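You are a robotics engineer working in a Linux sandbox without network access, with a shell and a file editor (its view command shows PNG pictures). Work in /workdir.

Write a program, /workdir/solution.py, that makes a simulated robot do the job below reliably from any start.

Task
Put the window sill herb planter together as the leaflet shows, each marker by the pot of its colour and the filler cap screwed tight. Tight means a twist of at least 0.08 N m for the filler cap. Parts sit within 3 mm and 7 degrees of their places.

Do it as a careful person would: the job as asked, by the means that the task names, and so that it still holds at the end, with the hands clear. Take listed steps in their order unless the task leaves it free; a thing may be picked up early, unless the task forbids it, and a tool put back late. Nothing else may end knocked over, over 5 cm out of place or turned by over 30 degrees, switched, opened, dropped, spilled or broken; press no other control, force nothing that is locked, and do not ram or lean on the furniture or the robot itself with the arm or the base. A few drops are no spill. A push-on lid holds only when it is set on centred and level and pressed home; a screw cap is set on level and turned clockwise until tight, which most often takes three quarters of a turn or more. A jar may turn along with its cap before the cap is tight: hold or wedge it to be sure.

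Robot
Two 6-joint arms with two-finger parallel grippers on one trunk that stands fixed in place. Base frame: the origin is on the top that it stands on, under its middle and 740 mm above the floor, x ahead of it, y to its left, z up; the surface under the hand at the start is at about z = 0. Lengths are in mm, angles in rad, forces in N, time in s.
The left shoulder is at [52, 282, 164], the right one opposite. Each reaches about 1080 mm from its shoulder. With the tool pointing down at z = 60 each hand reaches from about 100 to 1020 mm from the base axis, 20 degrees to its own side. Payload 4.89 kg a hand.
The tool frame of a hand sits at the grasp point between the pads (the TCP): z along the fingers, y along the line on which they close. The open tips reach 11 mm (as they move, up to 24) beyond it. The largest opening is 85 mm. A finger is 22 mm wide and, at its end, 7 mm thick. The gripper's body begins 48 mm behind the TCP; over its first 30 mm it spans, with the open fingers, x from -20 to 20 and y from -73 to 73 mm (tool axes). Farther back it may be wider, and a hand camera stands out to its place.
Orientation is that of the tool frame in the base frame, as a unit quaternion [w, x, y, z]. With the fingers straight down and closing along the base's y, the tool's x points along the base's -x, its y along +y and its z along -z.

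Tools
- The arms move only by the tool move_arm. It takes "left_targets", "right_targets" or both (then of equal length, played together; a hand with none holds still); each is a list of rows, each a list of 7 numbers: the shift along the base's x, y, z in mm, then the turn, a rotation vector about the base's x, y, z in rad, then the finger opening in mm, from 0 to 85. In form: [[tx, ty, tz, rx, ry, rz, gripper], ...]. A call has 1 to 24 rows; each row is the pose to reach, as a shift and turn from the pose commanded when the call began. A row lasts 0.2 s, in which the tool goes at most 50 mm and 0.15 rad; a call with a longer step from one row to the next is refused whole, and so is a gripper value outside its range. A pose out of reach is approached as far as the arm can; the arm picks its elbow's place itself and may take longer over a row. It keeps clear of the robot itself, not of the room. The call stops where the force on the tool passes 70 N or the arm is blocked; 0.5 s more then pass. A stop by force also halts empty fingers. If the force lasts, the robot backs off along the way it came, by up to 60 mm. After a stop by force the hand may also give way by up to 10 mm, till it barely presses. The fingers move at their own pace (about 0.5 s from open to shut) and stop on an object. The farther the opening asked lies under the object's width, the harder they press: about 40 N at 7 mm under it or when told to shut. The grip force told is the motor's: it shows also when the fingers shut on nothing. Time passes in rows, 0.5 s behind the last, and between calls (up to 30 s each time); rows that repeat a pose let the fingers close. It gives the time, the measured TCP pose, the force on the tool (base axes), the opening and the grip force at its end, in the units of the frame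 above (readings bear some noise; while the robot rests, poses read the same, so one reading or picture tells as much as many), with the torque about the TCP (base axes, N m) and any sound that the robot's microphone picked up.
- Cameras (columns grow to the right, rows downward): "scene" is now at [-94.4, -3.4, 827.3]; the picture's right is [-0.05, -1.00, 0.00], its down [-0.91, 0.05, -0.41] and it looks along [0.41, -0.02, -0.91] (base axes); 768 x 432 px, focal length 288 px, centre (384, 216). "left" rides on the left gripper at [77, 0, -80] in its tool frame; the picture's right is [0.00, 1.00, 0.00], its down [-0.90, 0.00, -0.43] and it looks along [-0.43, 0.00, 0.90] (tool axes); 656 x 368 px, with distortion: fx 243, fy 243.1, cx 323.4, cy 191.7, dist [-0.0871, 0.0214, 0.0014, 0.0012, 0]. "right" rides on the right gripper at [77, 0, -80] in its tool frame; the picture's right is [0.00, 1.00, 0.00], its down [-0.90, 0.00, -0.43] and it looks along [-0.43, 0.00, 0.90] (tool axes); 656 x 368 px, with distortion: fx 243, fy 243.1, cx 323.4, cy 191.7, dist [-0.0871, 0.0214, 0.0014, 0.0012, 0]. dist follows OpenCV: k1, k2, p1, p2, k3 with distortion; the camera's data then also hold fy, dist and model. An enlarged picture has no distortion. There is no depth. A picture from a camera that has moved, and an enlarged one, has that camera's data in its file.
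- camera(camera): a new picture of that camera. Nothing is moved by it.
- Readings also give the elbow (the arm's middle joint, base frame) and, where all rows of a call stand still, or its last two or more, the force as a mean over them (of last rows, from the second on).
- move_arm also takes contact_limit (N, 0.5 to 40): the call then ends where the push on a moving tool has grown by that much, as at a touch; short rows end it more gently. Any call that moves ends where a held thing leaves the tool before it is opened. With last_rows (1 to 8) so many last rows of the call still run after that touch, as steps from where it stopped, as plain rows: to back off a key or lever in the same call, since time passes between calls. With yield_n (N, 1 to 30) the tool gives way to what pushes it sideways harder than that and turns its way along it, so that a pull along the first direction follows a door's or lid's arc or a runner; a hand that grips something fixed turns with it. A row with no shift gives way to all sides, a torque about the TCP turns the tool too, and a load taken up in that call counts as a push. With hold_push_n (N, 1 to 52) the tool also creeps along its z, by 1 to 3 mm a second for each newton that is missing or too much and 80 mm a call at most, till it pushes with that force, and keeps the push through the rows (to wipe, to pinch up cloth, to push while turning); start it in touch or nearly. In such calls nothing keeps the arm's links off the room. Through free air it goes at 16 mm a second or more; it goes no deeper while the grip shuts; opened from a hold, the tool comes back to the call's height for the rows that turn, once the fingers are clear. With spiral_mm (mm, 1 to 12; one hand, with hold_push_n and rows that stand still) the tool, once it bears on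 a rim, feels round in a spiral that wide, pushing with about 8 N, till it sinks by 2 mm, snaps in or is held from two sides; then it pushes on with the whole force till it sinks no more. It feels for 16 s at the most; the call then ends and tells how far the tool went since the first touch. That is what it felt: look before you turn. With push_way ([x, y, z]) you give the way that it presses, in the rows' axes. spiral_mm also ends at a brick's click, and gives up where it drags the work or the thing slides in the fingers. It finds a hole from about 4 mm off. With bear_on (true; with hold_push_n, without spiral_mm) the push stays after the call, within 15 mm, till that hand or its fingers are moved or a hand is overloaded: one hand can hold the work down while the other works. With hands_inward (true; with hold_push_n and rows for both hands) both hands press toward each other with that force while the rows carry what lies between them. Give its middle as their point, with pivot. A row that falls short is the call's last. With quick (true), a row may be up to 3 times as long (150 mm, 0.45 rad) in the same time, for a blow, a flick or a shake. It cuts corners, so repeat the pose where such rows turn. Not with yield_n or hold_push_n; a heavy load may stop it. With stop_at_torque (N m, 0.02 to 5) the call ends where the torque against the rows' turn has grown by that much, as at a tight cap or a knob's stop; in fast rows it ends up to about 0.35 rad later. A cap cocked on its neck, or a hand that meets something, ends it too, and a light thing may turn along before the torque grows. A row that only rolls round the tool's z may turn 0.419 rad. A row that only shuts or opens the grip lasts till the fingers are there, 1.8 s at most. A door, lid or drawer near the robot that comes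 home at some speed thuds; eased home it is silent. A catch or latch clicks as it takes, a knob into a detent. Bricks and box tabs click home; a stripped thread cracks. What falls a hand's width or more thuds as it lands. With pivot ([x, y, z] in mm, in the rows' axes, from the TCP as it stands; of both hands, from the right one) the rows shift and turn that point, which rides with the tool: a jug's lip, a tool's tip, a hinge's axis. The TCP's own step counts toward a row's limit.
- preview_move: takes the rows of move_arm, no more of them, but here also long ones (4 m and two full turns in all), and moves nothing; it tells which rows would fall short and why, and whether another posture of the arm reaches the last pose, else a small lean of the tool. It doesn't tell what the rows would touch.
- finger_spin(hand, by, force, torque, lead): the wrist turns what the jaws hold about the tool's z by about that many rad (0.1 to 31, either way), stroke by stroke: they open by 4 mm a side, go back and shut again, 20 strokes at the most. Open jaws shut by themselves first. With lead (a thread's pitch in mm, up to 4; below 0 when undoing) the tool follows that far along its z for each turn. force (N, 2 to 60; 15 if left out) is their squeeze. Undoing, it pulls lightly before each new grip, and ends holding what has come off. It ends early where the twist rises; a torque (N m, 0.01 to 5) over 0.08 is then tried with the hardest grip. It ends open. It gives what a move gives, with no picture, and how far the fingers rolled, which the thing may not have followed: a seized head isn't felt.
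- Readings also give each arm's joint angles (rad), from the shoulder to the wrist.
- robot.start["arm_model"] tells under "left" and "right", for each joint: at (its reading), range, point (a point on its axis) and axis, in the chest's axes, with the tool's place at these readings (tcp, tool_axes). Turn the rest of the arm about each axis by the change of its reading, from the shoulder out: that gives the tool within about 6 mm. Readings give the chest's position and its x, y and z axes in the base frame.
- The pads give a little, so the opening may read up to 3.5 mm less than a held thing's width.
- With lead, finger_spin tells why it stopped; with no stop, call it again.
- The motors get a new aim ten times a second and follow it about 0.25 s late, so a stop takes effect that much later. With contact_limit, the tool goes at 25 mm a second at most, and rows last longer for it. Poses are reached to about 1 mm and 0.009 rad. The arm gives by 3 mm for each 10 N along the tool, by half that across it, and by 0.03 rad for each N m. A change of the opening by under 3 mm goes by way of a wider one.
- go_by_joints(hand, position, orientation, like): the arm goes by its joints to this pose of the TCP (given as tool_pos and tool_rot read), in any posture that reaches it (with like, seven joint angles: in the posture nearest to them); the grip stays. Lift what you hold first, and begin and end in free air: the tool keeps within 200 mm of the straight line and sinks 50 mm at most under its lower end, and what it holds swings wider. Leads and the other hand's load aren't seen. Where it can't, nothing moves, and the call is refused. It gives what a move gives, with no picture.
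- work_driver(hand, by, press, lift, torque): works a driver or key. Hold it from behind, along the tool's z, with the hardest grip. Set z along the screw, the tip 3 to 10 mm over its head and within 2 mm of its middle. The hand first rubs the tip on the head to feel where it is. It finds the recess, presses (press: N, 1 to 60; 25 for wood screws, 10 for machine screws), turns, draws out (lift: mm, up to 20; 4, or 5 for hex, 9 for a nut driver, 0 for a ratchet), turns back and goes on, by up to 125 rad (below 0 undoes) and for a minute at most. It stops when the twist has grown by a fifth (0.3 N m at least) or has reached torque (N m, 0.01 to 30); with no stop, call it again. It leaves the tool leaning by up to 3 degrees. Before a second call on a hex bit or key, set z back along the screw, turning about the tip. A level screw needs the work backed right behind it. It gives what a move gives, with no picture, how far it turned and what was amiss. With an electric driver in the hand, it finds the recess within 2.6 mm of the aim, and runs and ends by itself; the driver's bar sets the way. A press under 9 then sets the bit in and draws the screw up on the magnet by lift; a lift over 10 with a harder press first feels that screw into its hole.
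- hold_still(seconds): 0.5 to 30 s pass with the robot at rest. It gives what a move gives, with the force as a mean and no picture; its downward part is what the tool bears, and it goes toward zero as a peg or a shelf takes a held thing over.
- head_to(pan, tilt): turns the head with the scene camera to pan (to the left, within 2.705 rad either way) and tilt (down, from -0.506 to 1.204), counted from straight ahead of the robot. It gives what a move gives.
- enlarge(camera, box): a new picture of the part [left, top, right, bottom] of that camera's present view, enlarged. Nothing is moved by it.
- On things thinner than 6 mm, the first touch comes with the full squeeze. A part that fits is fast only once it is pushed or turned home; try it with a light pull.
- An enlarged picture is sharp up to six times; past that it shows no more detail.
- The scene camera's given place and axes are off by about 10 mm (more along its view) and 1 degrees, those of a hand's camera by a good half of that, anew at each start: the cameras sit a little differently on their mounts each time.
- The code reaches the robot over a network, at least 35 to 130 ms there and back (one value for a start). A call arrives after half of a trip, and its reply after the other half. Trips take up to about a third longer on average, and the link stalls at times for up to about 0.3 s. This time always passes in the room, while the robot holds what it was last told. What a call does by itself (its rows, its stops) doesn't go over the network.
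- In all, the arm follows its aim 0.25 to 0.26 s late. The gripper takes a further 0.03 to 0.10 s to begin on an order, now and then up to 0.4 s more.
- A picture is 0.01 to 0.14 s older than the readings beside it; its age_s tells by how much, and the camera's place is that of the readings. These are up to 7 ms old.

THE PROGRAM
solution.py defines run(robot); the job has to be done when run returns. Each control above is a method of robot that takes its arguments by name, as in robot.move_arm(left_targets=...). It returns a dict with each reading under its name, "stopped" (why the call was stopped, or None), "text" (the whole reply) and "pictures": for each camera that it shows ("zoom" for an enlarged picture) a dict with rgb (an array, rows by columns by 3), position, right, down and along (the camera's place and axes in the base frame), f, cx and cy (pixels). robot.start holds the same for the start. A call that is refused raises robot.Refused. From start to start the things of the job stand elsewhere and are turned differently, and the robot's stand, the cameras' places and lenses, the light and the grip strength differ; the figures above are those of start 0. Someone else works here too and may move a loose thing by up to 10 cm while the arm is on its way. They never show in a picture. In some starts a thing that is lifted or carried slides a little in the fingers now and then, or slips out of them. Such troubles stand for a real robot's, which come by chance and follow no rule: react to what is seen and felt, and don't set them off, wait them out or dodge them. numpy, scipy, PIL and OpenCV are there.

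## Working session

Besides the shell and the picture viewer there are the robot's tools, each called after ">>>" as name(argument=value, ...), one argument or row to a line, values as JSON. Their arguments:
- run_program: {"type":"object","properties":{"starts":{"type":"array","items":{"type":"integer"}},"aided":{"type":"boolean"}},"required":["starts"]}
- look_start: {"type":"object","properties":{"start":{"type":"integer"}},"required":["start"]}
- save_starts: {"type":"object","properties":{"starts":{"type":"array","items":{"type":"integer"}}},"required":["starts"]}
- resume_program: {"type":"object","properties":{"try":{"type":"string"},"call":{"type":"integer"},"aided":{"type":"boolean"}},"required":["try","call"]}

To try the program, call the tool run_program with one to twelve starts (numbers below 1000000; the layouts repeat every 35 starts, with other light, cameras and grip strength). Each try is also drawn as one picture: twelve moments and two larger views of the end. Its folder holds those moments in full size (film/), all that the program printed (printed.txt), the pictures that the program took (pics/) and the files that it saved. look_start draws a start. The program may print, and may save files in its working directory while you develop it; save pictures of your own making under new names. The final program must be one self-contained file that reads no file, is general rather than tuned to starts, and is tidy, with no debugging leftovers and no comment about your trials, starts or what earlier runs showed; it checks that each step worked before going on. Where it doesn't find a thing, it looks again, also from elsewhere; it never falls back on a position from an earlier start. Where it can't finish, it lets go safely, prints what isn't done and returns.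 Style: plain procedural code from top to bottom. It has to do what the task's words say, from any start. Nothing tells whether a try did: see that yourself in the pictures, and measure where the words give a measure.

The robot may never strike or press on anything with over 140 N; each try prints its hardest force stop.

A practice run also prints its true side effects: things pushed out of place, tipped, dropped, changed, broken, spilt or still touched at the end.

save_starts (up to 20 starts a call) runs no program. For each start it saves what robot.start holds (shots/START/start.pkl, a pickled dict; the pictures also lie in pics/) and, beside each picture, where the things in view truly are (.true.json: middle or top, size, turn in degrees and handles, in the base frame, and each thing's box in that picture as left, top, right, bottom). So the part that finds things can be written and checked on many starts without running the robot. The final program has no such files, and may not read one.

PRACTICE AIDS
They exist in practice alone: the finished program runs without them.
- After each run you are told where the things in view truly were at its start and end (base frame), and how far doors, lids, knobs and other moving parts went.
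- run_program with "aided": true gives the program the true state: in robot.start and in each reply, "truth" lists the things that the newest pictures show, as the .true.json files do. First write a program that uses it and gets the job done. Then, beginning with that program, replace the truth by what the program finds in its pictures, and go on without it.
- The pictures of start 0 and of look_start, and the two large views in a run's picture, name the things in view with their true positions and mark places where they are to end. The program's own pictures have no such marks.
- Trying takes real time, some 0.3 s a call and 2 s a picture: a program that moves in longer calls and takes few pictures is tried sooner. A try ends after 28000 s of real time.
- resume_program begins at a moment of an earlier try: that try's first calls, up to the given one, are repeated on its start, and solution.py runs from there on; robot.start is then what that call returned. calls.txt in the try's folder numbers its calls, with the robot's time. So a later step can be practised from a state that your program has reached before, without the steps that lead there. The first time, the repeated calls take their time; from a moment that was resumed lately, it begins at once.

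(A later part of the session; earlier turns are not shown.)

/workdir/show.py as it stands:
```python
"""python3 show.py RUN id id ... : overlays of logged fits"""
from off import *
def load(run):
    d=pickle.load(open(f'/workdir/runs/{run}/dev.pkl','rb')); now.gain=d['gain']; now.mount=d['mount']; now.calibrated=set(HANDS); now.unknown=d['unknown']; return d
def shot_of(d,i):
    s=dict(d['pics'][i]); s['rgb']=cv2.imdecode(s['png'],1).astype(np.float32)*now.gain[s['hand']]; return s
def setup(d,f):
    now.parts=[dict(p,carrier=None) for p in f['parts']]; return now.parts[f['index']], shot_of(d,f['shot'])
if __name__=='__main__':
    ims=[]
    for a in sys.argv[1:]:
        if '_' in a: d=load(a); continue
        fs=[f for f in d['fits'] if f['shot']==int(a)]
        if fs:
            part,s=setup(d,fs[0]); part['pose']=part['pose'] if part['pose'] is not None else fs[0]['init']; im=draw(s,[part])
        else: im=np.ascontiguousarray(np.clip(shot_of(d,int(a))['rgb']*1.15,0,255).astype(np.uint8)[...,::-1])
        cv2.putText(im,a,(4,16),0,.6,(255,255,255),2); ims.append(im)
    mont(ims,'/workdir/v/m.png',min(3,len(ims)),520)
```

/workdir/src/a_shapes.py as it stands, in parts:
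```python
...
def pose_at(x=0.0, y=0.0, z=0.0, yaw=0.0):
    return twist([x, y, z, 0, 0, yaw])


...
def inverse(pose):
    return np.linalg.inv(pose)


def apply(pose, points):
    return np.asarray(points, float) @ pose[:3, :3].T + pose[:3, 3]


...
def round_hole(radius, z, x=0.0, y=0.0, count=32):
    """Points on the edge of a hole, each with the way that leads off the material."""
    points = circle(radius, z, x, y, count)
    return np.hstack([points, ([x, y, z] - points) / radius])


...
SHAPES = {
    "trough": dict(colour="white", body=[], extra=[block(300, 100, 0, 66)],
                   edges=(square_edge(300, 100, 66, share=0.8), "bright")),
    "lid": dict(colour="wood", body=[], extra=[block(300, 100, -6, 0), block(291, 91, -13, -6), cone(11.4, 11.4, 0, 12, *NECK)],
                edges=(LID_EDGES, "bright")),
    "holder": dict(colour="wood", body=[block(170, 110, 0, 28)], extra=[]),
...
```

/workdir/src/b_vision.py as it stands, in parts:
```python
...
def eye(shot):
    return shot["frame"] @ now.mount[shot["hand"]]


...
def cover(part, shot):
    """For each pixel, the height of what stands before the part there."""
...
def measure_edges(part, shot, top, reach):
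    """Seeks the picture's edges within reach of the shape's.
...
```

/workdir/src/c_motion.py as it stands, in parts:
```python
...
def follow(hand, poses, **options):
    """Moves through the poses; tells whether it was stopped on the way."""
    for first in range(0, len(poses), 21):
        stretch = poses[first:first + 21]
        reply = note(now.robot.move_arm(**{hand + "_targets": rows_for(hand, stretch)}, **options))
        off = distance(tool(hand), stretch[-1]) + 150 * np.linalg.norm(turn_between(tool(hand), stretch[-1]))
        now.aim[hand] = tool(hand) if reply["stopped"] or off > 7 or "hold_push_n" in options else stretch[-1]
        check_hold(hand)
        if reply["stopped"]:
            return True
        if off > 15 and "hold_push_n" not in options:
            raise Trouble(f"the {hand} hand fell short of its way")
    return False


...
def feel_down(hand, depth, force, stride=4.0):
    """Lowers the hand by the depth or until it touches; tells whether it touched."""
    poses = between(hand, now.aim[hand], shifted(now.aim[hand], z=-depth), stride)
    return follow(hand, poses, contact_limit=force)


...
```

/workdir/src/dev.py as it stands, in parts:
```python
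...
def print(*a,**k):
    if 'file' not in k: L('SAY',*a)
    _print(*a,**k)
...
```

```bash
cd /workdir && cat runs/016_start3/dev.txt | cut -c1-230 | sed 's/move_arm //; s/contact_limit/cl/' | sed -n 14,175p
```

```text
[29 52s]  found cup err [ 2.2 -0.5] dfoot -0.0 tilt 0.0/0 true [194.0, 320.0, 30.0]
[30 66s]  plan lid [210.2  84.4  13. ] left (8, 10, -3) yaw 0 lean 0
[33 72s]   look l lid OK [0.96, 0.96] moved [-2.8  0.3 -0. ] err [ 0.3 -0.3] dfoot -0.0 dyaw 0.4 tilt 0.0/0 true [207.0, 85.0, 13.0] # 12
[36 74s]     l {'cl': 5} [199.1  93.1  31.4] w 62.0 F [-1.1, -0.7, 0.9] [] TOUCH
[36 76s] SAY lid: the fingers met something on their way to the lid
[36 76s] INSTALL lid
[36 76s]  plan lid [207.3  84.7  13. ] left (8, 10, -3) yaw 0 lean 0
[38 78s]   look l lid FAIL [0.03, 0.03] moved [-0.7 -2.9 -0. ] err [-65.4 -55.2] dfoot -0.0 dyaw 10.0 tilt 0.0/0 true [272.0, 137.0, 13.0] # 13
[38 78s] SAY lid: the lid is no longer where it was seen
[38 78s] INSTALL lid
[54 111s]  found lid err [ 0.3 -0.7] dfoot -0.0 dyaw -0.0 tilt 0.0/0 true [272.0, 137.0, 13.0]
[54 111s]  found trough err [ 0.9 -0.3] dfoot -0.0 dyaw 179.8 tilt 0.0/0 true [391.0, 35.0, 33.0]
[54 111s]  found holder err [ 0.6 -0.2] dfoot -0.0 dyaw 0.0 tilt 0.0/0 true [430.0, -280.0, 14.0]
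[54 111s]  found cap err [ 0.7 -0. ] dfoot -0.0 tilt 0.0/0 true [135.0, -151.0, 8.0]
[54 111s]  found basil pot err [-1.3  0.4] dfoot -0.0 tilt 0.0/0 true [517.0, 460.0, 51.0]
[54 111s]  found sage pot err [ 1.8 -1.7] dfoot -0.0 tilt 0.0/0 true [405.0, 259.0, 51.0]
[54 111s]  found chives pot err [ 2.5 -3.1] dfoot -0.0 tilt 0.0/0 true [395.0, 330.0, 54.0]
[54 111s]  found cup err [ 1.8 -0.3] dfoot -0.0 tilt 0.0/0 true [95.0, 238.0, 30.0]
[54 111s]  found cup err [ 1.4 -0.9] dfoot -0.0 tilt 0.0/0 true [391.0, 420.0, 30.0]
[54 111s]  found cup err [ 2.3 -0.6] dfoot -0.0 tilt 0.0/0 true [194.0, 320.0, 30.0]
[54 111s]  plan lid [272.3 136.3  13. ] left (-68, 10, -3) yaw 0 lean 0
[56 122s]   look l lid OK [0.99, 0.99] moved [-1.1 -0.3 -0. ] err [-0.7 -1. ] dfoot -0.0 dyaw -0.1 tilt 0.0/0 true [272.0, 137.0, 13.0] # 20
[58 123s]     l {'cl': 5} [248.9  71.7  25.6] w 61.5 F [0.0, 0.0, 0.3] [] 
[60 128s]   gripped 30.3 42.7
[63 136s]   hold lid [0.75] w 30.3 moved [-0.2 -0.3 -0.5] err [ 0.6 -0.7] dfoot -0.1 dyaw 0.1 tilt 0.1/0 true [416.0, 31.0, 197.0] # 21
[64 136s]   look l trough OK [1.0, 1.0] moved [-1.4 -0.3 -0. ] err [-0.4 -0.7] dfoot -0.0 dyaw -179.9 tilt 0.0/0 true [391.0, 35.0, 33.0] # 22
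[64 136s]   goal [401.8 102.5  85.3] yaw -1
[66 137s]     l {'cl': 4} [403.  101.7  94.8] w 30.3 F [0.4, 0.5, -0.6] [] 
[68 140s]     l {'cl': 4} [402.1 102.4  84.5] w 30.3 F [-0.3, 0.4, 1.6] [] TOUCH
[72 146s]   look l lid OK [0.94] moved [ 0.2  0.2 -0.2] err [-0.2 -0.5] dfoot -0.5 dyaw 0.0 tilt 0.1/0 true [391.0, 35.0, 72.0] # 23
[72 146s] INSTALL cap
[73 149s]  plan cap [ 135.7 -151.     0. ] right (0, 0, 10) yaw 45 lean 0
[75 153s]   look r cap OK [0.97, 0.96] moved [-0.4  0.7 -0. ] err [0.4 0.7] dfoot -0.0 tilt 0.0/0 true [135.0, -151.0, 8.0] # 24
[78 155s]     r {'cl': 5} [ 136.5 -150.1   29.1] w 48.4 F [-0.2, -0.6, 0.2] [] 
[82 161s]   gripped 30.3 42.6
[84 163s]   hold cap [0.9] w 30.3 moved [-0.4 -0.  -0.1] err [ 0.9 -0.1] dfoot -0.4 tilt 1.7/0 true [371.0, -76.0, 123.0] # 25
[85 163s]   look r lid OK [0.79, 0.79] moved [0.8 0.  0. ] err [ 0.6 -0.5] dfoot -0.0 dyaw -0.3 tilt 0.0/0 true [391.0, 35.0, 72.0] # 26
[85 163s]   goal [370.2 -77.9 105.5] yaw -1
[88 165s]     r {'cl': 4} [370.4 -77.5 115.6] w 30.3 F [0.3, -0.2, -0.4] [] 
[89 167s]     r {'cl': 4} [369.4 -76.6 111.3] w 30.3 F [0.2, -0.7, 0.0] [] TOUCH
[90 168s]     r {'hold_push_n': 8, 'spiral_mm': 4, 'push_way': [0, 0, -1]} [371.6 -78.5 105.7] w 30.3 F [-0.9, 0.4, 0.5] ['the right tool went since the first touch: [2.1, -1.9, -5.6]', 'stopped in row 3 (right hand): it 
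[94 176s]   look r lid OK [0.84, 0.84] moved [ 0.4 -0.6  0. ] err [ 0.9 -0. ] dfoot -0.0 dyaw -0.2 tilt 0.0/0 true [391.0, 34.0, 72.0] # 27
[95 176s]   look r cap OK [0.96] moved [-0.   0.   0.1] err [0.6 0.5] dfoot -0.0 tilt 0.5/0 true [371.0, -79.0, 86.0] # 28
[95 176s] SCREW
[98 182s]   look l lid OK [0.79, 0.79] moved [ 0.5 -0.2 -0. ] err [ 1.4 -0.3] dfoot -0.0 dyaw 0.2 tilt 0.0/0 true [391.0, 34.0, 72.0] # 29
[101 184s]     l {'cl': 3} [373.1 171.5  95.7] w 0.1 F [-0.1, 0.3, 0.9] [] TOUCH
[102 185s]     l {'hold_push_n': 12, 'bear_on': True} [373.2 171.5  95.7] w 0.1 F [-2.5, -3.1, 10.4] [] 
[104 190s]   look r lid OK [0.85, 0.85] moved [-0.1  0.3 -0. ] err [1.3 0.1] dfoot -0.0 dyaw -0.2 tilt 0.0/0 true [391.0, 34.0, 71.0] # 30
[107 191s]     r {'cl': 5} [371.9 -77.2 101.3] w 46.2 F [-0.2, -0.5, 0.4] [] 
[110 195s]     finger_spin r {'hand': 'right', 'by': 9, 'force': 20, 'torque': 0.15, 'lead': 3} [371.6 -78.1 100.1] w 45.5 F [-0.5, 0.2, 0.1] ['fingers rolled: 9.006', 'strokes: 5'] 
[111 233s]     finger_spin r {'hand': 'right', 'by': 9, 'force': 20, 'torque': 0.15, 'lead': 3} [371.8 -77.9  99.3] w 45.5 F [0.8, -0.3, -0.4] ['fingers rolled: 3.386', 'strokes: 4', 'stopped: the twist at the wrist rose to the to
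[117 267s]   look r lid OK [0.81, 0.81] moved [0.2 0.2 0. ] err [0.5 0.3] dfoot -0.0 dyaw -0.2 tilt 0.0/0 true [392.0, 34.0, 72.0] # 31
[118 267s]   look r cap OK [0.98] moved [-0.   0.1  0.3] err [ 0.1 -0.1] dfoot 0.3 tilt 0.3/0 true [372.0, -78.0, 80.0] # 32
[118 267s] INSTALL tube
[118 267s]  plan tube [ 454.  -240.5    8. ] right (0, 0, 68) yaw 330 lean 0
[120 269s]   look r tube OK [0.8, 0.8] moved [-0.2  0.7  0. ] err [0.9 0.2] dfoot 0.0 tilt 0.0/0 true [453.0, -240.0, 49.0] # 33
[123 271s]     r {'cl': 5} [ 456.5 -241.1   90. ] w 38.0 F [0.3, 0.4, -1.4] [] 
[128 278s]   gripped 20.8 42.2
[130 281s]   hold tube [0.93] w 20.8 moved [-1.1  0.3  0.1] err [0.6 0.4] dfoot -0.5 tilt 0.8/0 true [390.0, -53.0, 143.0] # 34
[131 281s]   look r lid OK [0.79, 0.79] moved [-0.1  0.1 -0. ] err [0.4 0.4] dfoot -0.0 dyaw -0.2 tilt 0.0/0 true [392.0, 34.0, 72.0] # 35
[131 281s]   goal [415.5 -79.3  99.3] yaw -1
[134 282s]     r {'cl': 4} [415.7 -79.  156.6] w 20.8 F [-0.4, -0.5, -0.8] [] 
[137 286s]     r {'cl': 4} [415.4 -78.7  99.5] w 20.8 F [0.0, -0.1, 0.3] [] TOUCH
[141 293s]   look r lid OK [0.79, 0.79] moved [-0.2  0.6 -0. ] err [0.2 0. ] dfoot -0.0 dyaw -0.3 tilt 0.0/0 true [392.0, 35.0, 72.0] # 36
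[142 293s]   look r tube OK [0.91] moved [0.3 0.1 0.4] err [0.5 0.5] dfoot 0.4 tilt 0.5/0 true [415.0, -79.0, 60.0] # 37
[142 293s] INSTALL stick
[142 293s]  plan stick [ 466.2 -309.4    8. ] right (0, 0, 87) yaw 0 lean 0
[144 296s]   look r stick OK [0.94, 0.94] moved [-0.2  1.  -0. ] err [-0.   0.6] dfoot -0.0 tilt 0.0/0 true [466.0, -309.0, 56.0] # 38
[146 297s]     r {'cl': 5} [ 465.7 -308.6  109.5] w 30.4 F [-0.1, -0.6, 0.7] [] 
[148 301s]   gripped 12.7 42.1
[150 304s]   hold stick [0.87] w 12.7 moved [ 0.4 -0.1  0.6] err [ 0.2 -0.1] dfoot 1.1 tilt 0.3/0 true [414.0, -77.0, 180.0] # 39
[151 304s]   look r lid OK [0.82, 0.82] moved [-0.   0.2  0. ] err [0.2 0.2] dfoot -0.0 dyaw -0.2 tilt 0.0/0 true [392.0, 35.0, 72.0] # 40
[151 304s]   goal [415.4 -78.8 125. ] yaw -1
[154 305s]     r {'cl': 4} [415.2 -81.3 203.5] w 12.7 F [-0.1, 0.2, 0.6] [] 
[158 309s]     r {'cl': 4} [413.9 -79.3 125.5] w 12.7 F [-0.1, -0.1, 1.0] [] TOUCH
[162 318s]   look r lid OK [0.81, 0.81] moved [ 0.3 -0.2 -0. ] err [ 0.5 -0. ] dfoot -0.0 dyaw -0.2 tilt 0.0/0 true [392.0, 35.0, 72.0] # 41
[163 318s]   look r stick OK [0.98] moved [ 0.6  0.1 -2.9] err [1.9 0.5] dfoot -3.0 tilt 0.5/0 true [414.0, -79.0, 72.0] # 42
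[163 318s] INSTALL cup
[163 318s]    preview r [-274.   315.  -125.1    0.     0.     1.3   85. ] right hand would fall short: row 8, 9, 10, 11, 12 (row 8: the arm would meet the other arm; short by 32.0 mm and 0.087 rad; no clear posture reaches the la
[163 318s]    preview r [-274.   315.  -125.1    0.     0.     1.3   85. ] right hand would fall short: row 18, 19, 20, 21, 22 (row 18: the arm would meet the other arm; short by 4.0 mm and 0.0 rad; no clear posture reaches the la
[163 318s]    preview r [-274.   315.  -125.1    0.     0.     1.6   85. ] right hand would fall short: row 10, 11, 12, 13, 14 (row 10: the arm would meet the other arm; short by 26.0 mm and 0.105 rad; no clear posture reaches the
[163 318s]    preview r [-274.   315.  -125.1    0.     0.     1.6   85. ] right hand would fall short: row 20, 21, 22, 23, 24 (row 20: the arm would meet the other arm; short by 9.0 mm and 0.0 rad; no clear posture reaches the la
[163 318s]    preview r [-274.   315.  -125.1    0.     0.     1.1   85. ] right hand would fall short: row 8, 9, 10, 11, 12 (row 8: the arm would meet the other arm; short by 43.0 mm and 0.105 rad; no clear posture reaches the la
[163 318s]    preview r [-274.   315.  -125.1    0.     0.     1.1   85. ] right hand would fall short: row 17, 18, 19, 20 (row 17: the arm would meet the other arm; short by 44.0 mm and 0.0 rad; no clear posture reaches the last 
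[163 318s]    preview r [-274.   315.  -125.1    0.     0.     1.9   85. ] right hand would fall short: row 11, 12, 13, 14, 15, 16 (row 11: the arm would meet the other arm; short by 10.0 mm and 0.052 rad; no clear posture reaches
[163 318s]    preview r [-274.   315.  -125.1    0.     0.     1.9   85. ] right hand would fall short: row 20, 21, 22, 23, 24 (row 20: the arm would meet the other arm; short by 5.0 mm and 0.0 rad; no clear posture reaches the la
[163 318s]    preview r [-274.   315.  -125.1    0.     0.     0.8   85. ] right hand would fall short: row 8, 9, 10, 11, 12 (row 8: the arm would meet the other arm; short by 45.0 mm and 0.087 rad; no clear posture reaches the la
[163 318s]    preview r [-274.   315.  -125.1    0.     0.     0.8   85. ] right hand would fall short: row 14, 15, 16, 17, 18 (row 14: the arm would meet the other arm; short by 26.0 mm and 0.0 rad; no clear posture reaches the l
[163 318s]    preview r [-274.   315.  -125.1    0.     0.     2.1   85. ] right hand would fall short: row 13, 14, 15, 16, 17, 18 (row 13: the arm would meet the other arm; short by 22.0 mm and 0.105 rad; no clear posture reaches
[163 318s]    preview r [-274.   315.  -125.1    0.     0.     2.1   85. ] right hand would fall short: row 21, 22, 23, 24 (row 21: the arm would meet the other arm; short by 5.0 mm and 0.0 rad; no clear posture reaches the last p
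[163 318s]    preview r [-274.   315.  -125.1    0.     0.     0.5   85. ] right hand would fall short: row 8, 9, 10, 11, 12 (row 8: the arm would meet the other arm; short by 44.0 mm and 0.052 rad; no clear posture reaches the la
[163 318s]    preview r [-274.   315.  -125.1    0.     0.     0.5   85. ] right hand would fall short: row 12, 13, 14, 15, 16 (row 12: the arm would meet the other arm; short by 34.0 mm and 0.0 rad; no clear posture reaches the l
[163 318s]    preview r [-274.   315.  -125.1    0.     0.     2.4   85. ] right hand would fall short: row 14, 15, 16, 17, 18, 19 (row 14: the arm would meet the other arm; short by 26.0 mm and 0.14 rad; no clear posture reaches 
[163 318s]    preview r [-274.   315.  -125.1    0.     0.     2.4   85. ] right hand would fall short: row 22, 23, 24 (row 22: the arm would meet the other arm; short by 92.0 mm and 0.0 rad; no clear posture reaches the last pose
[163 318s]    preview r [-274.   315.  -125.1    0.     0.     0.3   85. ] right hand would fall short: row 8, 9, 10, 11, 12 (row 8: the arm would meet the other arm; short by 45.0 mm and 0.035 rad; no clear posture reaches the la
[163 318s]    preview r [-274.   315.  -125.1    0.     0.     0.3   85. ] right hand would fall short: row 11, 12, 13, 14, 15 (row 11: the arm would meet the other arm; short by 33.0 mm and 0.0 rad; no clear posture reaches the l
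[163 318s]    preview r [-274.   315.  -125.1    0.     0.     2.6   85. ] right hand would fall short: row 15, 16, 17, 18, 19, 20, 21 (row 15: the arm would meet the other arm; short by 11.0 mm and 0.07 rad; no clear posture reac
[163 318s]    preview r [-274.   315.  -125.1    0.     0.     2.6   85. ] right hand would fall short: row 21, 22, 23, 24 (row 21: the arm would meet the other arm; short by 5.0 mm and 0.0 rad; no clear posture reaches the last p
[163 318s]    preview r [-274.   315.  -125.1    0.     0.     0.    85. ] right hand would fall short: row 8, 9, 10, 11, 12 (row 8: the arm would meet the other arm; short by 41.0 mm and 0.0 rad; no clear posture reaches the last
[163 318s]    preview r [-274.   315.  -125.1    0.     0.     0.    85. ] right hand would fall short: row 10, 11, 12, 13, 14 (row 10: the arm would meet the other arm; short by 33.0 mm and 0.0 rad; no clear posture reaches the l
[163 318s]    preview r [-274.   315.  -125.1    0.     0.     2.9   85. ] right hand would fall short: row 17, 18, 19, 20, 21, 22, 23 (row 17: the arm would meet the other arm; short by 19.0 mm and 0.122 rad; no clear posture rea
[163 318s]    preview r [-274.   315.  -125.1    0.     0.     2.9   85. ] right hand would fall short: row 21, 22, 23, 24 (row 21: the arm would meet the other arm; short by 21.0 mm and 0.0 rad; no clear posture reaches the last 
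[163 318s]    preview r [-274.   315.  -125.1    0.     0.    -0.2   85. ] right hand would fall short: row 8, 9, 10, 11, 12 (row 8: the arm would meet the other arm; short by 33.0 mm and 0.017 rad; no clear posture reaches the la
[163 318s]    preview r [-274.   315.  -125.1    0.     0.    -0.2   85. ] right hand would fall short: row 10, 11, 12, 13, 14 (row 10: the arm would meet the other arm; short by 23.0 mm and 0.0 rad; no clear posture reaches the l
[163 318s]    preview r [-274.   315.  -125.1    0.     0.     3.2   85. ] right hand would fall short: row 17, 18, 19, 20, 21, 22, 23, 24 (row 17: the arm would meet the other arm; short by 4.0 mm and 0.035 rad; no clear posture 
[163 318s]    preview r [-274.   315.  -125.1    0.     0.     3.2   85. ] right hand would fall short: row 21, 22, 23, 24 (row 21: the arm would meet the other arm; short by 31.0 mm and 0.0 rad; no clear posture reaches the last 
[163 318s]    preview r [-274.   315.  -125.1    0.     0.    -0.5   85. ] right hand would fall short: row 8, 9, 10, 11, 12 (row 8: the arm would meet the other arm; short by 21.0 mm and 0.017 rad; no clear posture reaches the la
[163 318s]    preview r [-274.   315.  -125.1    0.     0.    -0.5   85. ] right hand would fall short: row 12, 13, 14, 15, 16 (row 12: the arm would meet the other arm; short by 8.0 mm and 0.0 rad; no clear posture reaches the la
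[163 318s]    preview r [-274.   315.  -125.1    0.     0.     3.4   85. ] right hand would fall short: row 18, 19, 20, 21, 22, 23, 24 (row 18: the arm would meet the other arm; short by 14.0 mm and 0.105 rad; no clear posture rea
[163 318s]    preview r [-274.   315.  -125.1    0.     0.     3.4   85. ] right hand would fall short: row 22, 23, 24 (row 22: the arm would meet the other arm; short by 75.0 mm and 0.0 rad; no clear posture reaches the last pose
[163 318s]    preview r [-274.   315.  -125.1    0.     0.    -0.8   85. ] right hand would fall short: row 8, 9, 10, 11, 12 (row 8: the arm would meet the other arm; short by 28.0 mm and 0.052 rad; no clear posture reaches the la
[163 318s]    preview r [-274.   315.  -125.1    0.     0.    -0.8   85. ] right hand would fall short: row 14, 15, 16, 17, 18 (row 14: the arm would meet the other arm; short by 28.0 mm and 0.0 rad; no clear posture reaches the l
[163 318s]    preview r [-274.   313.  -125.4    0.2   -0.2    1.6   85. ] right hand would fall short: row 12, 13, 14, 15, 16 (row 12: the arm would meet the other arm; short by 15.0 mm and 0.052 rad; no clear posture reaches the
[163 318s]    preview r [-274.   313.  -125.4    0.2   -0.2    1.6   85. ] right hand would fall short: row 21, 22, 23, 24 (row 21: the arm would meet the other arm; short by 24.0 mm and 0.017 rad; no clear posture reaches the las
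[163 318s]    preview r [-274.5  313.1 -125.4    0.2   -0.2    1.3   85. ] right hand would fall short: row 10, 11, 12, 13, 14 (row 10: the arm would meet the other arm; short by 24.0 mm and 0.087 rad; no clear posture reaches the
[163 318s]    preview r [-274.5  313.1 -125.4    0.2   -0.2    1.3   85. ] right hand would fall short: row 19, 20, 21, 22 (row 19: the arm would meet the other arm; short by 22.0 mm and 0.017 rad; no clear posture reaches the las
[163 318s]    preview r [-273.5  313.1 -125.4    0.2   -0.2    1.8   85. ] right hand would fall short: row 14, 15, 16, 17, 18 (row 14: the arm would meet the other arm; short by 22.0 mm and 0.087 rad; no clear posture reaches the
[163 318s]    preview r [-273.5  313.1 -125.4    0.2   -0.2    1.8   85. ] right hand would fall short: row 21, 22, 23, 24 (row 21: the arm would meet the other arm; short by 22.0 mm and 0.017 rad; no clear posture reaches the las
[163 318s]    preview r [-274.   315.  -125.1    0.     0.     3.7   85. ] right hand would fall short: row 18, 19, 20, 21, 22, 23, 24 (row 18: the arm would meet the other arm; short by 27.0 mm and 0.244 rad; no clear posture rea
[163 318s]    preview r [-274.   315.  -125.1    0.     0.     3.7   85. ] right hand would fall short: row 20, 21, 22, 23, 24 (row 20: the arm would meet the other arm; short by 3.0 mm and 0.052 rad; no clear posture reaches the 
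[163 318s]    preview r [-274.   315.  -125.1    0.     0.    -1.    85. ] right hand would fall short: row 8, 9, 10, 11, 12 (row 8: the arm would meet the other arm; short by 43.0 mm and 0.105 rad; no clear posture reaches the la
[163 318s]    preview r [-274.   315.  -125.1    0.     0.    -1.    85. ] right hand would fall short: row 16, 17, 18, 19, 20 (row 16: the arm would meet the other arm; short by 37.0 mm and 0.0 rad; no clear posture reaches the l
[163 318s]    preview r [-275.   313.3 -125.4    0.1   -0.2    1.1   85. ] right hand would fall short: row 8, 9, 10, 11, 12 (row 8: the arm would meet the other arm; short by 36.0 mm and 0.087 rad; no clear posture reaches the la
[163 318s]    preview r [-275.   313.3 -125.4    0.1   -0.2    1.1   85. ] right hand would fall short: row 17, 18, 19, 20 (row 17: the arm would meet the other arm; short by 21.0 mm and 0.017 rad; no clear posture reaches the las
[164 325s]  plan cup [ 96.8 237.7   0. ] left (0, 0, 52) yaw 60 lean -0.44
[166 328s]   look l cup OK [0.75, 0.74] moved [-1.7  0.4 -0. ] err [0.1 0. ] dfoot -0.0 tilt 0.0/0 true [95.0, 238.0, 30.0] # 43
[169 330s]     l {'cl': 5} [ 95.5 232.9  59.1] w 68.4 F [0.1, 0.9, -0.4] [] 
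[173 336s]   gripped 51.4 42.8
[175 340s]   hold cup [0.68] w 50.6 moved [-1.7  0.3 -0. ] err [ 0.2 -1. ] dfoot -0.7 tilt 1.8/0 true [400.0, -10.0, 134.0] # 44
[176 340s]   look l lid OK [0.77, 0.77] moved [-0.6 -0.9  0. ] err [-0.1 -1. ] dfoot -0.0 dyaw 0.0 tilt 0.0/0 true [392.0, 35.0, 72.0] # 45
[176 340s]   goal [398.1  -9.9  87.8] yaw -31
[179 342s]     l {'cl': 4} [398.4 -10.6 134.2] w 50.6 F [-0.7, 0.7, 0.7] [] 
[182 345s]     l {'cl': 4} [397.6  -8.6  96. ] w 50.6 F [1.2, -0.5, 0.5] [] TOUCH
[183 348s]     l {'cl': 7} [397.5  -8.4  95.9] w 50.6 F [-0.1, 0.9, 0.3] [] TOUCH
[187 355s]   look l lid OK [0.9, 0.9] moved [-0.6 -0.2 -0. ] err [ 0.3 -1.1] dfoot -0.0 dyaw 0.1 tilt 0.0/0 true [391.0, 35.0, 72.0] # 46
[188 355s]   look l cup FAIL [0.19] moved [ 0.6 -0.9  4.8] err [-0.  -1.9] dfoot 5.3 tilt 1.4/0 true [400.0, -11.0, 57.0] # 47
[188 355s] SAY cup: the cup is not in its place
[188 355s] INSTALL cup
[203 384s]  found lid err [ 1.4 -0.6] dfoot -0.0 dyaw -0.3 tilt 0.0/0 true [391.0, 35.0, 72.0]
[203 384s]  found holder err [ 0.2 -0.6] dfoot -0.0 dyaw 0.3 tilt 0.0/0 true [430.0, -279.0, 14.0]
[203 384s]  found basil pot err [-1.   0.1] dfoot -0.0 tilt 0.0/0 true [517.0, 460.0, 51.0]
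[203 384s]  found sage pot err [ 1.5 -1.2] dfoot -0.0 tilt 0.0/0 true [405.0, 259.0, 51.0]
[203 384s]  found chives pot err [1.3 1.9] dfoot -0.0 tilt 0.0/0 true [395.0, 330.0, 54.0]
[203 384s]  found cup err [-1.  -0.4] dfoot -0.0 tilt 0.0/0 true [391.0, 420.0, 30.0]
[203 384s]  found cup err [ 2.1 -0.4] dfoot -0.0 tilt 0.0/0 true [194.0, 320.0, 30.0]
[203 384s]  found cup None
[203 384s]  plan cup [390.  419.6   0. ] left (0, 0, 52) yaw 45 lean 0
[206 397s]   look l cup OK [0.73, 0.74] moved [ 0.1 -0.6  0. ] err [-0.9 -1.1] dfoot -0.0 tilt 0.0/0 true [391.0, 420.0, 30.0] # 54
[209 399s]     l {'cl': 5} [389.9 417.2  59.7] w 68.5 F [1.0, 0.0, -0.4] [] 
[212 405s]   gripped 51.3 42.7
[215 410s]   hold cup [0.69] w 51.3 moved [-0.5  0.2  0.6] err [ 0.3 -0.8] dfoot -0.1 tilt 1.8/0 true [403.0, -11.0, 134.0] # 55
[216 410s]   look l lid OK [0.86, 0.86] moved [-1.1 -0.5  0. ] err [ 0.4 -1.1] dfoot -0.0 dyaw 0.0 tilt 0.0/0 true [391.0, 35.0, 72.0] # 56
[216 410s]   goal [400.6 -11.8  87.7] yaw -61
[220 413s]     l {'cl': 4} [399.  -12.5 146.1] w 51.3 F [0.1, 0.0, 0.4] [] TOUCH
[223 417s]   hold cup [0.72] w 51.3 moved [ 0.7 -1.4 -0.8] err [ 0.3 -0.1] dfoot -0.1 tilt 1.0/2 true [400.0, -14.0, 128.0] # 57
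[224 417s]   look l lid OK [0.84, 0.84] moved [-0.1  0.1  0. ] err [ 0.3 -1. ] dfoot -0.0 dyaw -0.0 tilt 0.0/0 true [391.0, 35.0, 72.0] # 58
[224 417s]   goal [400.1 -11.1  88.5] yaw -61
[227 418s]     l {'cl': 4} [400.2  -9.6 137.2] w 51.3 F [-0.6, -1.1, -1.3] [] 
[229 421s]     l {'cl': 4} [400.3 -10.8 130.2] w 51.3 F [0.1, -0.1, -0.1] [] TOUCH
[230 422s]     l {'hold_push_n': 8, 'spiral_mm': 4, 'push_way': [0, 0, -1]} [398.9 -14.5 122.9] w 51.0 F [-0.2, -0.3, 0.8] ['the left tool went since the first touch: [-1.6, -3.4, -7.3]', 'stopped in row 3 (left hand): it
[231 438s]     l {'cl': 7} [398.6 -14.1 122.7] w 51.0 F [0.4, -0.9, 0.8] [] TOUCH
[235 444s]   look l lid OK [0.83, 0.83] moved [-1.7 -1.9  0. ] err [-0.5 -0.9] dfoot -0.0 dyaw -0.1 tilt 0.0/0 true [390.0, 33.0, 72.0] # 59
```

```bash
cd /workdir && cat > lg.py <<'EOF'
"""python3 lg.py RUN [from_call [to_call]] : compact log"""
import sys,re
lo=int(sys.argv[2]) if len(sys.argv)>2 else 0; hi=int(sys.argv[3]) if len(sys.argv)>3 else 10**9
prev=0
for l in open(f'/workdir/runs/{sys.argv[1]}/dev.txt'):
    m=re.match(r'\[(\d+) ',l)
    if m and not lo<=int(m.group(1))<=hi: continue
    if ' preview ' in l:
        prev+=1
        if prev>1: continue
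    else:
        if prev>1: print('   ...',prev,'previews')
        prev=0
    if ' found ' in l and 'None' not in l:
        e=re.search(r'err \[\s*(\S+)\s+(\S+)\s*\]',l)
        if e and max(abs(float(e.group(1))),abs(float(e.group(2))))<4: continue
    l=l.replace('move_arm ','').replace("'contact_limit': ",'').replace(' [] ',' ').replace('dfoot','dz').replace('.0,',',').replace('.0]',']').replace("'the right tool went since the first touch:",'went').replace("'the left tool went since the first touch:",'went').replace("'hold_push_n': 8, 'spiral_mm': 4, 'push_way': [0, 0, -1]",'spiral')
    l=re.sub(r'\s+',' ',l).replace('[ ','[').replace(' ]',']')
    print(l[:190])
EOF
python3 lg.py 016_start4 280 455 | head -70; python3 show.py 016_start3 44 47 57 43 46 42 016_start0 13 14 15
```

```text
[281 489s] gripped 34.2 35.2 
[283 491s] hold chives marker [0.83] w 34.2 moved [-0.1 -0.4 0.1] err [1.1 -0.5] dz 0.1 dyaw -0.1 tilt 0.4/0 true [368, -54, 124] # 76 
[284 491s] look r lid OK [0.91, 0.91] moved [-0.2 0.2 0.] err [0. 0.] dz -0.0 dyaw 0.2 tilt 0.0/0 true [404, -9, 72] # 77 
[284 491s] goal [368.1 -53.7 98.9] yaw -2 
[286 493s] r {4} [367.7 -52.8 119.9] w 34.2 F [0.3, 0.6, -0.6] 
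[288 495s] r {4} [368. -54.3 98.9] w 34.2 F [0.3, -0.4, 1.2] TOUCH 
[292 502s] look r lid OK [0.74, 0.74] moved [-0.5 -0.5 -0.] err [0.6 -0.5] dz -0.0 dyaw 0.1 tilt 0.0/0 true [403, -9, 72] # 78 
[293 502s] look r chives marker FAIL [0.31] moved [1. -0.2 -1.1] err [-0.4 -0.7] dz -1.3 dyaw 0.5 tilt 3.8/0 true [368, -54, 74] # 79 
[293 502s] SAY chives marker: the chives marker is not in its place 
[293 502s] INSTALL chives marker 
[307 530s] SAY chives marker: the chives marker was not found 
[307 530s] INSTALL chives marker 
[322 563s] SAY chives marker: the chives marker was not found 
[322 563s] INSTALL chives marker 
[337 596s] SAY chives marker: the chives marker was not found 
[337 596s] INSTALL chives marker 
[352 629s] SAY chives marker: the chives marker was not found 
[353 635s] SAY Not done: chives marker 
[353 635s] real 836 
```

View /workdir/v/m.png

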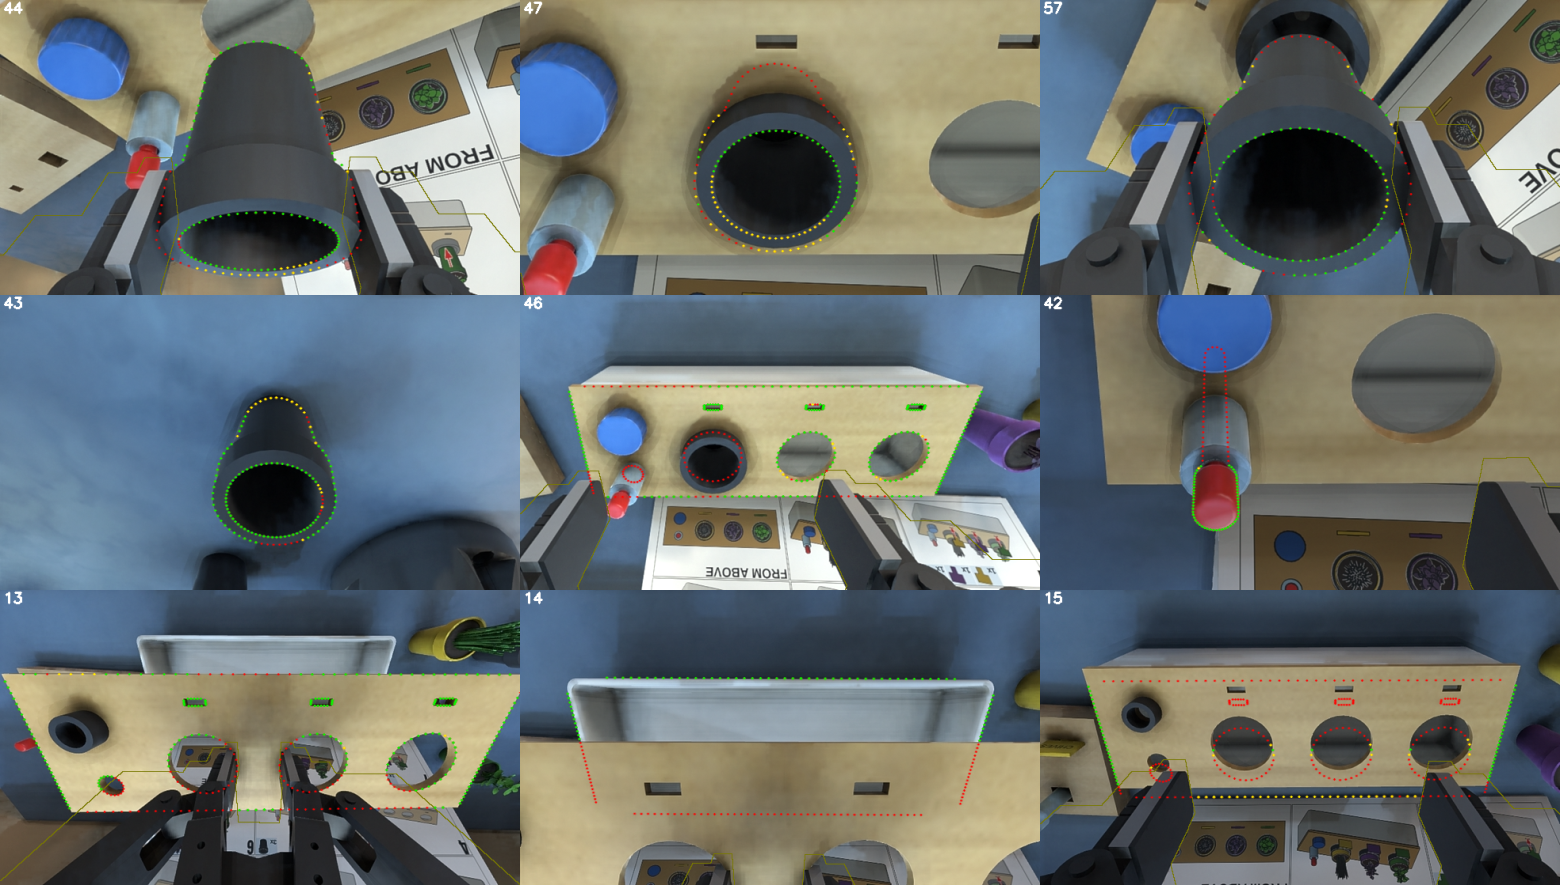

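```bash
cd /workdir && python3 lg.py 016_start4 170 280 | grep -v "^\S* \S* [rl] {[45]}.*] *$" | grep -v "look . lid OK"| head -70; python3 show.py 016_start4 79 75 76 74 70 69 64 59 54
```

```text
[171 332s] hold cup [0.84] w 50.7 moved [-1.6 -0.2 -0.2] err [-0.1 -1.] dz -0.5 tilt 1.0/0 true [416, 95, 133] # 46 
[172 332s] goal [417. 96.8 88.6] yaw -47 
[175 336s] l {4} [416.7 96.7 93.9] w 50.7 F [0.1, 0.2, 1.2] TOUCH 
[176 339s] l {7} [416.8 96.7 93.9] w 50.7 F [-0.2, -0.2, 0.9] TOUCH 
[181 345s] look l cup OK [0.98] moved [-0.1 0.1 -2.4] err [1.2 -1.1] dz -1.5 tilt 0.4/0 true [416, 97, 57] # 49 
[181 345s] INSTALL basil pot 
[181 345s] plan basil pot [393.2 352.2 -0.] left (0, 0, 57) yaw 0 lean 0 
[183 348s] look l basil pot OK [0.98, 0.98] moved [-1.1 1.5 0.] err [0.1 -1.3] dz -0.0 tilt 0.0/0 true [392, 355, 51] # 50 
[187 356s] gripped 45.4 35.4 
[189 359s] hold basil pot [0.95] w 45.4 moved [-0.5 -0.9 -0.7] err [-0.1 -1.3] dz -0.6 tilt 1.0/0 true [417, 97, 170] # 51 
[190 359s] goal [416.3 96.1 103.4] yaw -2 
[194 363s] l {4} [417.5 95.7 108.] w 45.4 F [-0.2, 0.4, 0.7] TOUCH 
[195 366s] l {7} [417.4 95.6 107.9] w 45.4 F [0.2, -0.5, 0.5] TOUCH 
[200 372s] look l basil pot OK [0.82] moved [-0. -0.5 -1.3] err [-0.1 -0.9] dz -0.3 tilt 0.1/0 true [417, 96, 87] # 54 
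[200 372s] INSTALL sage pot 
[200 372s] plan sage pot [350.6 210. 0.] left (0, 0, 57) yaw 345 lean 0 
[202 374s] look l sage pot OK [0.94, 0.94] moved [-1. -1.1 0.] err [-0.4 -1.1] dz -0.0 tilt 0.0/0 true [350, 210, 51] # 55 
[206 382s] gripped 45.1 36.1 
[208 385s] hold sage pot [0.8] w 45.1 moved [-0.8 -0.6 0.4] err [-0.8 -0.4] dz 0.1 tilt 0.5/0 true [414, 20, 171] # 56 
[209 385s] goal [413.9 20.6 103.5] yaw -47 
[213 389s] l {4} [414.1 19.9 108.3] w 45.1 F [-1.5, -0.2, 0.5] TOUCH 
[214 392s] l {7} [414. 19.8 108.3] w 45.1 F [-0.2, -0.2, 1.7] TOUCH 
[219 399s] look l sage pot OK [0.8] moved [-0.1 -0.9 -1.7] err [-0.5 -0.4] dz -0.8 tilt 0.2/0 true [415, 19, 87] # 59 
[219 399s] INSTALL chives pot 
[219 399s] plan chives pot [284.1 299.7 0.] left (0, 0, 57) yaw 0 lean 0 
[221 402s] look l chives pot OK [0.76, 0.82] moved [-0.5 0.9 -0.] err [-0.3 -1.4] dz -0.0 tilt 0.0/0 true [284, 302, 54] # 60 
[225 410s] gripped 45.1 35.2 
[227 414s] hold chives pot [0.88] w 45.1 moved [-0.8 -0.5 0.3] err [-0.6 -1.2] dz 0.2 tilt 0.4/0 true [412, -57, 173] # 61 
[228 414s] goal [411.8 -55.4 106.6] yaw -47 
[232 418s] l {4} [410.7 -54.8 107.9] w 45.1 F [0.2, 0.4, 0] TOUCH 
[237 427s] look l chives pot OK [0.45] moved [0.1 -0.1 -7.6] err [0.8 -1.1] dz -6.7 tilt 0.4/0 true [411, -55, 90] # 64 
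[237 427s] INSTALL basil marker 
[238 431s] plan basil marker [387.9 -300.2 10.] right (0, 0, 31) yaw 0 lean 0 
[240 434s] look r basil marker OK [0.93, 0.93] moved [-0.5 2. -0.] err [0.3 -0.2] dz 0.0 dyaw -0.2 tilt 0.0/0 true [387, -298, 30] # 65 
[244 440s] gripped 33.6 35.9 
[246 444s] hold basil marker [0.9] w 33.6 moved [0.5 0. 0.2] err [0.4 -0.1] dz -0.1 dyaw -0.3 tilt 0.6/1 true [371, 96, 124] # 66 
[247 444s] goal [373.2 98.2 98.] yaw -2 
[251 448s] r {4} [373.9 98.6 98.3] w 33.6 F [-0.6, 0.2, 0.5] TOUCH 
[256 454s] look r basil marker OK [0.94] moved [0.2 0.1 0.4] err [0.5 0.3] dz 0.4 dyaw 0.1 tilt 0.6/0 true [373, 98, 74] # 69 
[256 454s] INSTALL sage marker 
[256 454s] plan sage marker [374.3 -353.5 10.] right (0, 0, 31) yaw 0 lean 0 
[258 458s] look r sage marker OK [0.93, 0.93] moved [-0.4 2. -0.] err [0.8 -0.5] dz -0.0 dyaw -0.2 tilt 0.0/0 true [373, -351, 30] # 70 
[263 465s] gripped 34.1 35.8 
[265 469s] hold sage marker [0.92] w 34.1 moved [0.3 0.1 -0.2] err [0.4 0.5] dz 0.4 dyaw 0.3 tilt 0.5/0 true [370, 21, 124] # 71 
[266 469s] goal [371.5 22.2 99.] yaw -2 
[270 473s] r {4} [371.8 22.6 98.8] w 34.1 F [0.7, 1.6, 0.6] TOUCH 
[275 479s] look r sage marker OK [0.95] moved [0.2 0.1 0.2] err [1. -0.8] dz 0.1 dyaw 0.1 tilt 0.7/0 true [370, 23, 74] # 74 
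[275 479s] INSTALL chives marker 
[275 479s] plan chives marker [401.5 -246.9 10.] right (0, 0, 31) yaw 0 lean 0 
[277 483s] look r chives marker OK [0.67, 0.6] moved [-0.3 1.9 0.] err [0.1 -0.] dz 0.0 dyaw -0.6 tilt 0.0/0 true [401, -245, 30] # 75 
```

View /workdir/v/m.png

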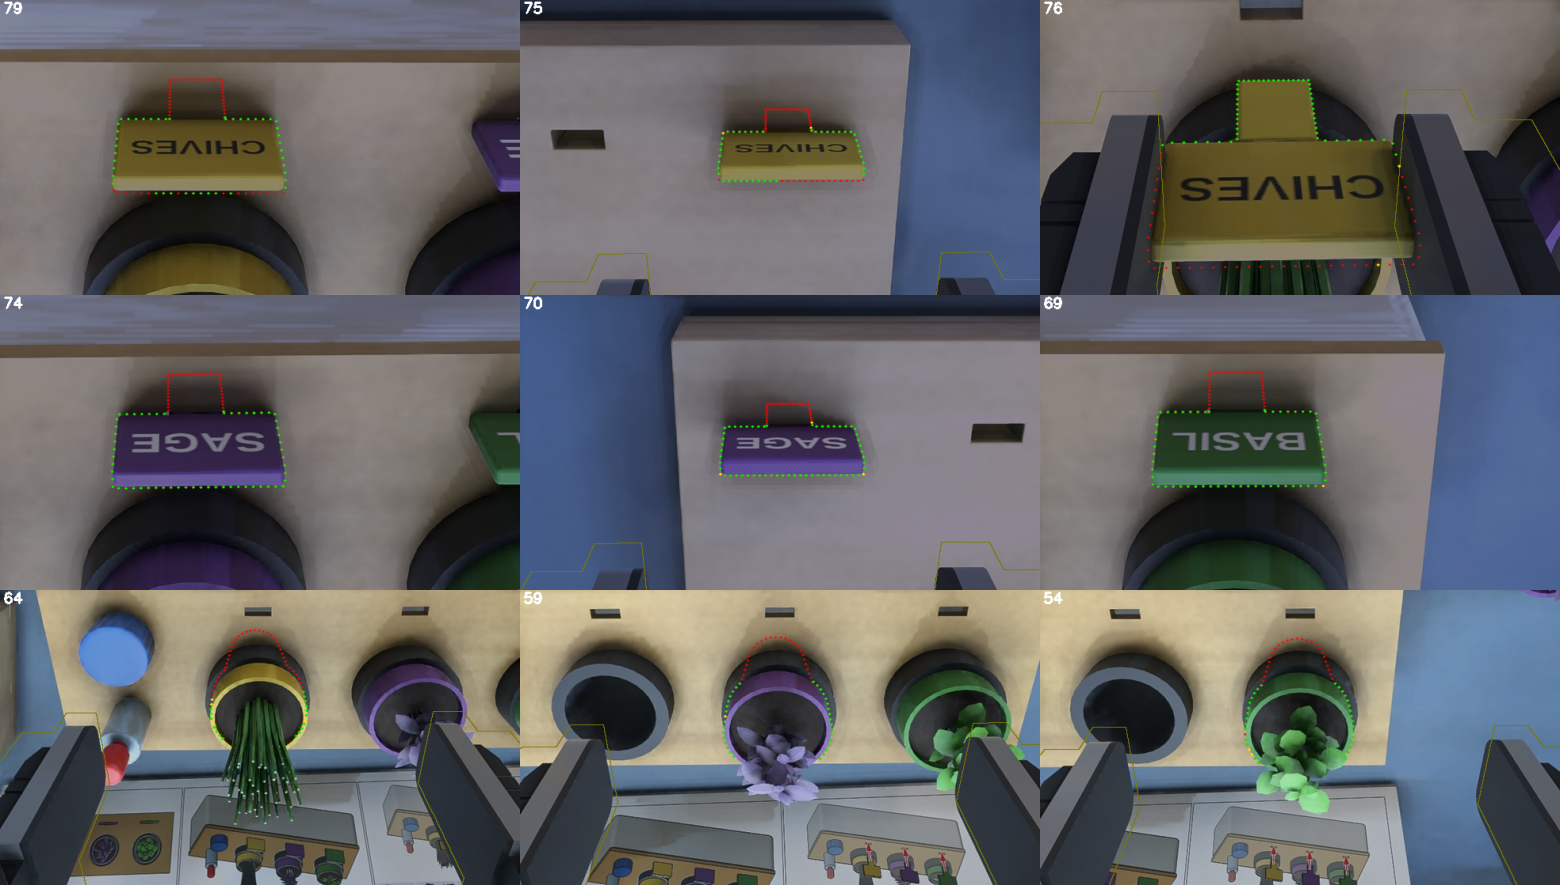

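```bash
cd /workdir && cat > t16.py <<'EOF'
from show import *
# radius of the pots' inner edge
for run in('016_start2','016_start4'):
  d=load(run)
  for f in d['fits']:
    if 'pot' not in f['kind']: continue
    part,s=setup(d,f); k=part['kind']; old=dict(SHAPES[k]); out=[]
    t=[t for t in f['truth'] if t['name']==k][0]
    if f['tag']=='look': part['pose']=pose_at(*part['pose'][:2,3],t['foot_top_z'][0])
    SHAPES[k]=dict(old,body=[],edges=(round_hole(19.5,64,count=48),old['colour']))
    pts,n,miss,px,nv=measure_edges(part,s,cover(part,s),2.5); SHAPES[k]=old
    loc=apply(inverse(part['pose']),pts); e=apply(inverse(part['pose']),eye(s)[:3,3]); c=(loc[:,:2]@e[:2])/np.linalg.norm(e[:2])/19.5
    print(run,f['shot'],k,f['tag'],nv,len(miss),'near',np.median(miss[c>.5]).round(2) if (c>.5).any() else None,'side',np.median(miss[abs(c)<.5]).round(2) if (abs(c)<.5).any() else None,'far',np.median(miss[c<-.5]).round(2) if (c<-.5).any() else None)
EOF
python3 t16.py
```

```text
016_start2 50 basil pot look 48 26 near 0.87 side 0.61 far None
016_start2 51 basil pot hold 44 26 near 1.12 side 0.53 far -0.31
016_start2 54 basil pot look 48 30 near 1.36 side 0.86 far -0.13
016_start2 55 sage pot look 48 42 near 0.99 side 0.72 far -0.36
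016_start2 56 sage pot hold 44 36 near 1.23 side -0.17 far -0.66
016_start2 59 sage pot look 48 42 near 1.57 side 0.78 far 0.58
016_start2 60 chives pot look 48 40 near 0.95 side 0.65 far 0.75
016_start2 61 chives pot hold 46 35 near 1.25 side -0.47 far -1.65
016_start2 64 chives pot look 48 39 near 1.55 side 0.67 far -0.35
016_start4 50 basil pot look 48 29 near 0.97 side 0.85 far None
016_start4 51 basil pot hold 45 36 near 1.32 side -0.38 far -0.01
016_start4 54 basil pot look 48 35 near 1.11 side 0.85 far 0.66
016_start4 55 sage pot look 48 43 near 1.05 side 0.8 far -0.72
016_start4 56 sage pot hold 44 39 near 1.13 side -1.07 far -0.64
016_start4 59 sage pot look 48 45 near 1.21 side 0.58 far -1.32
016_start4 60 chives pot look 48 37 near 1.08 side 0.76 far 0.86
016_start4 61 chives pot hold 46 34 near 1.31 side -0.15 far -1.8
016_start4 64 chives pot look 48 36 near 2.07 side 0.4 far -1.81
```

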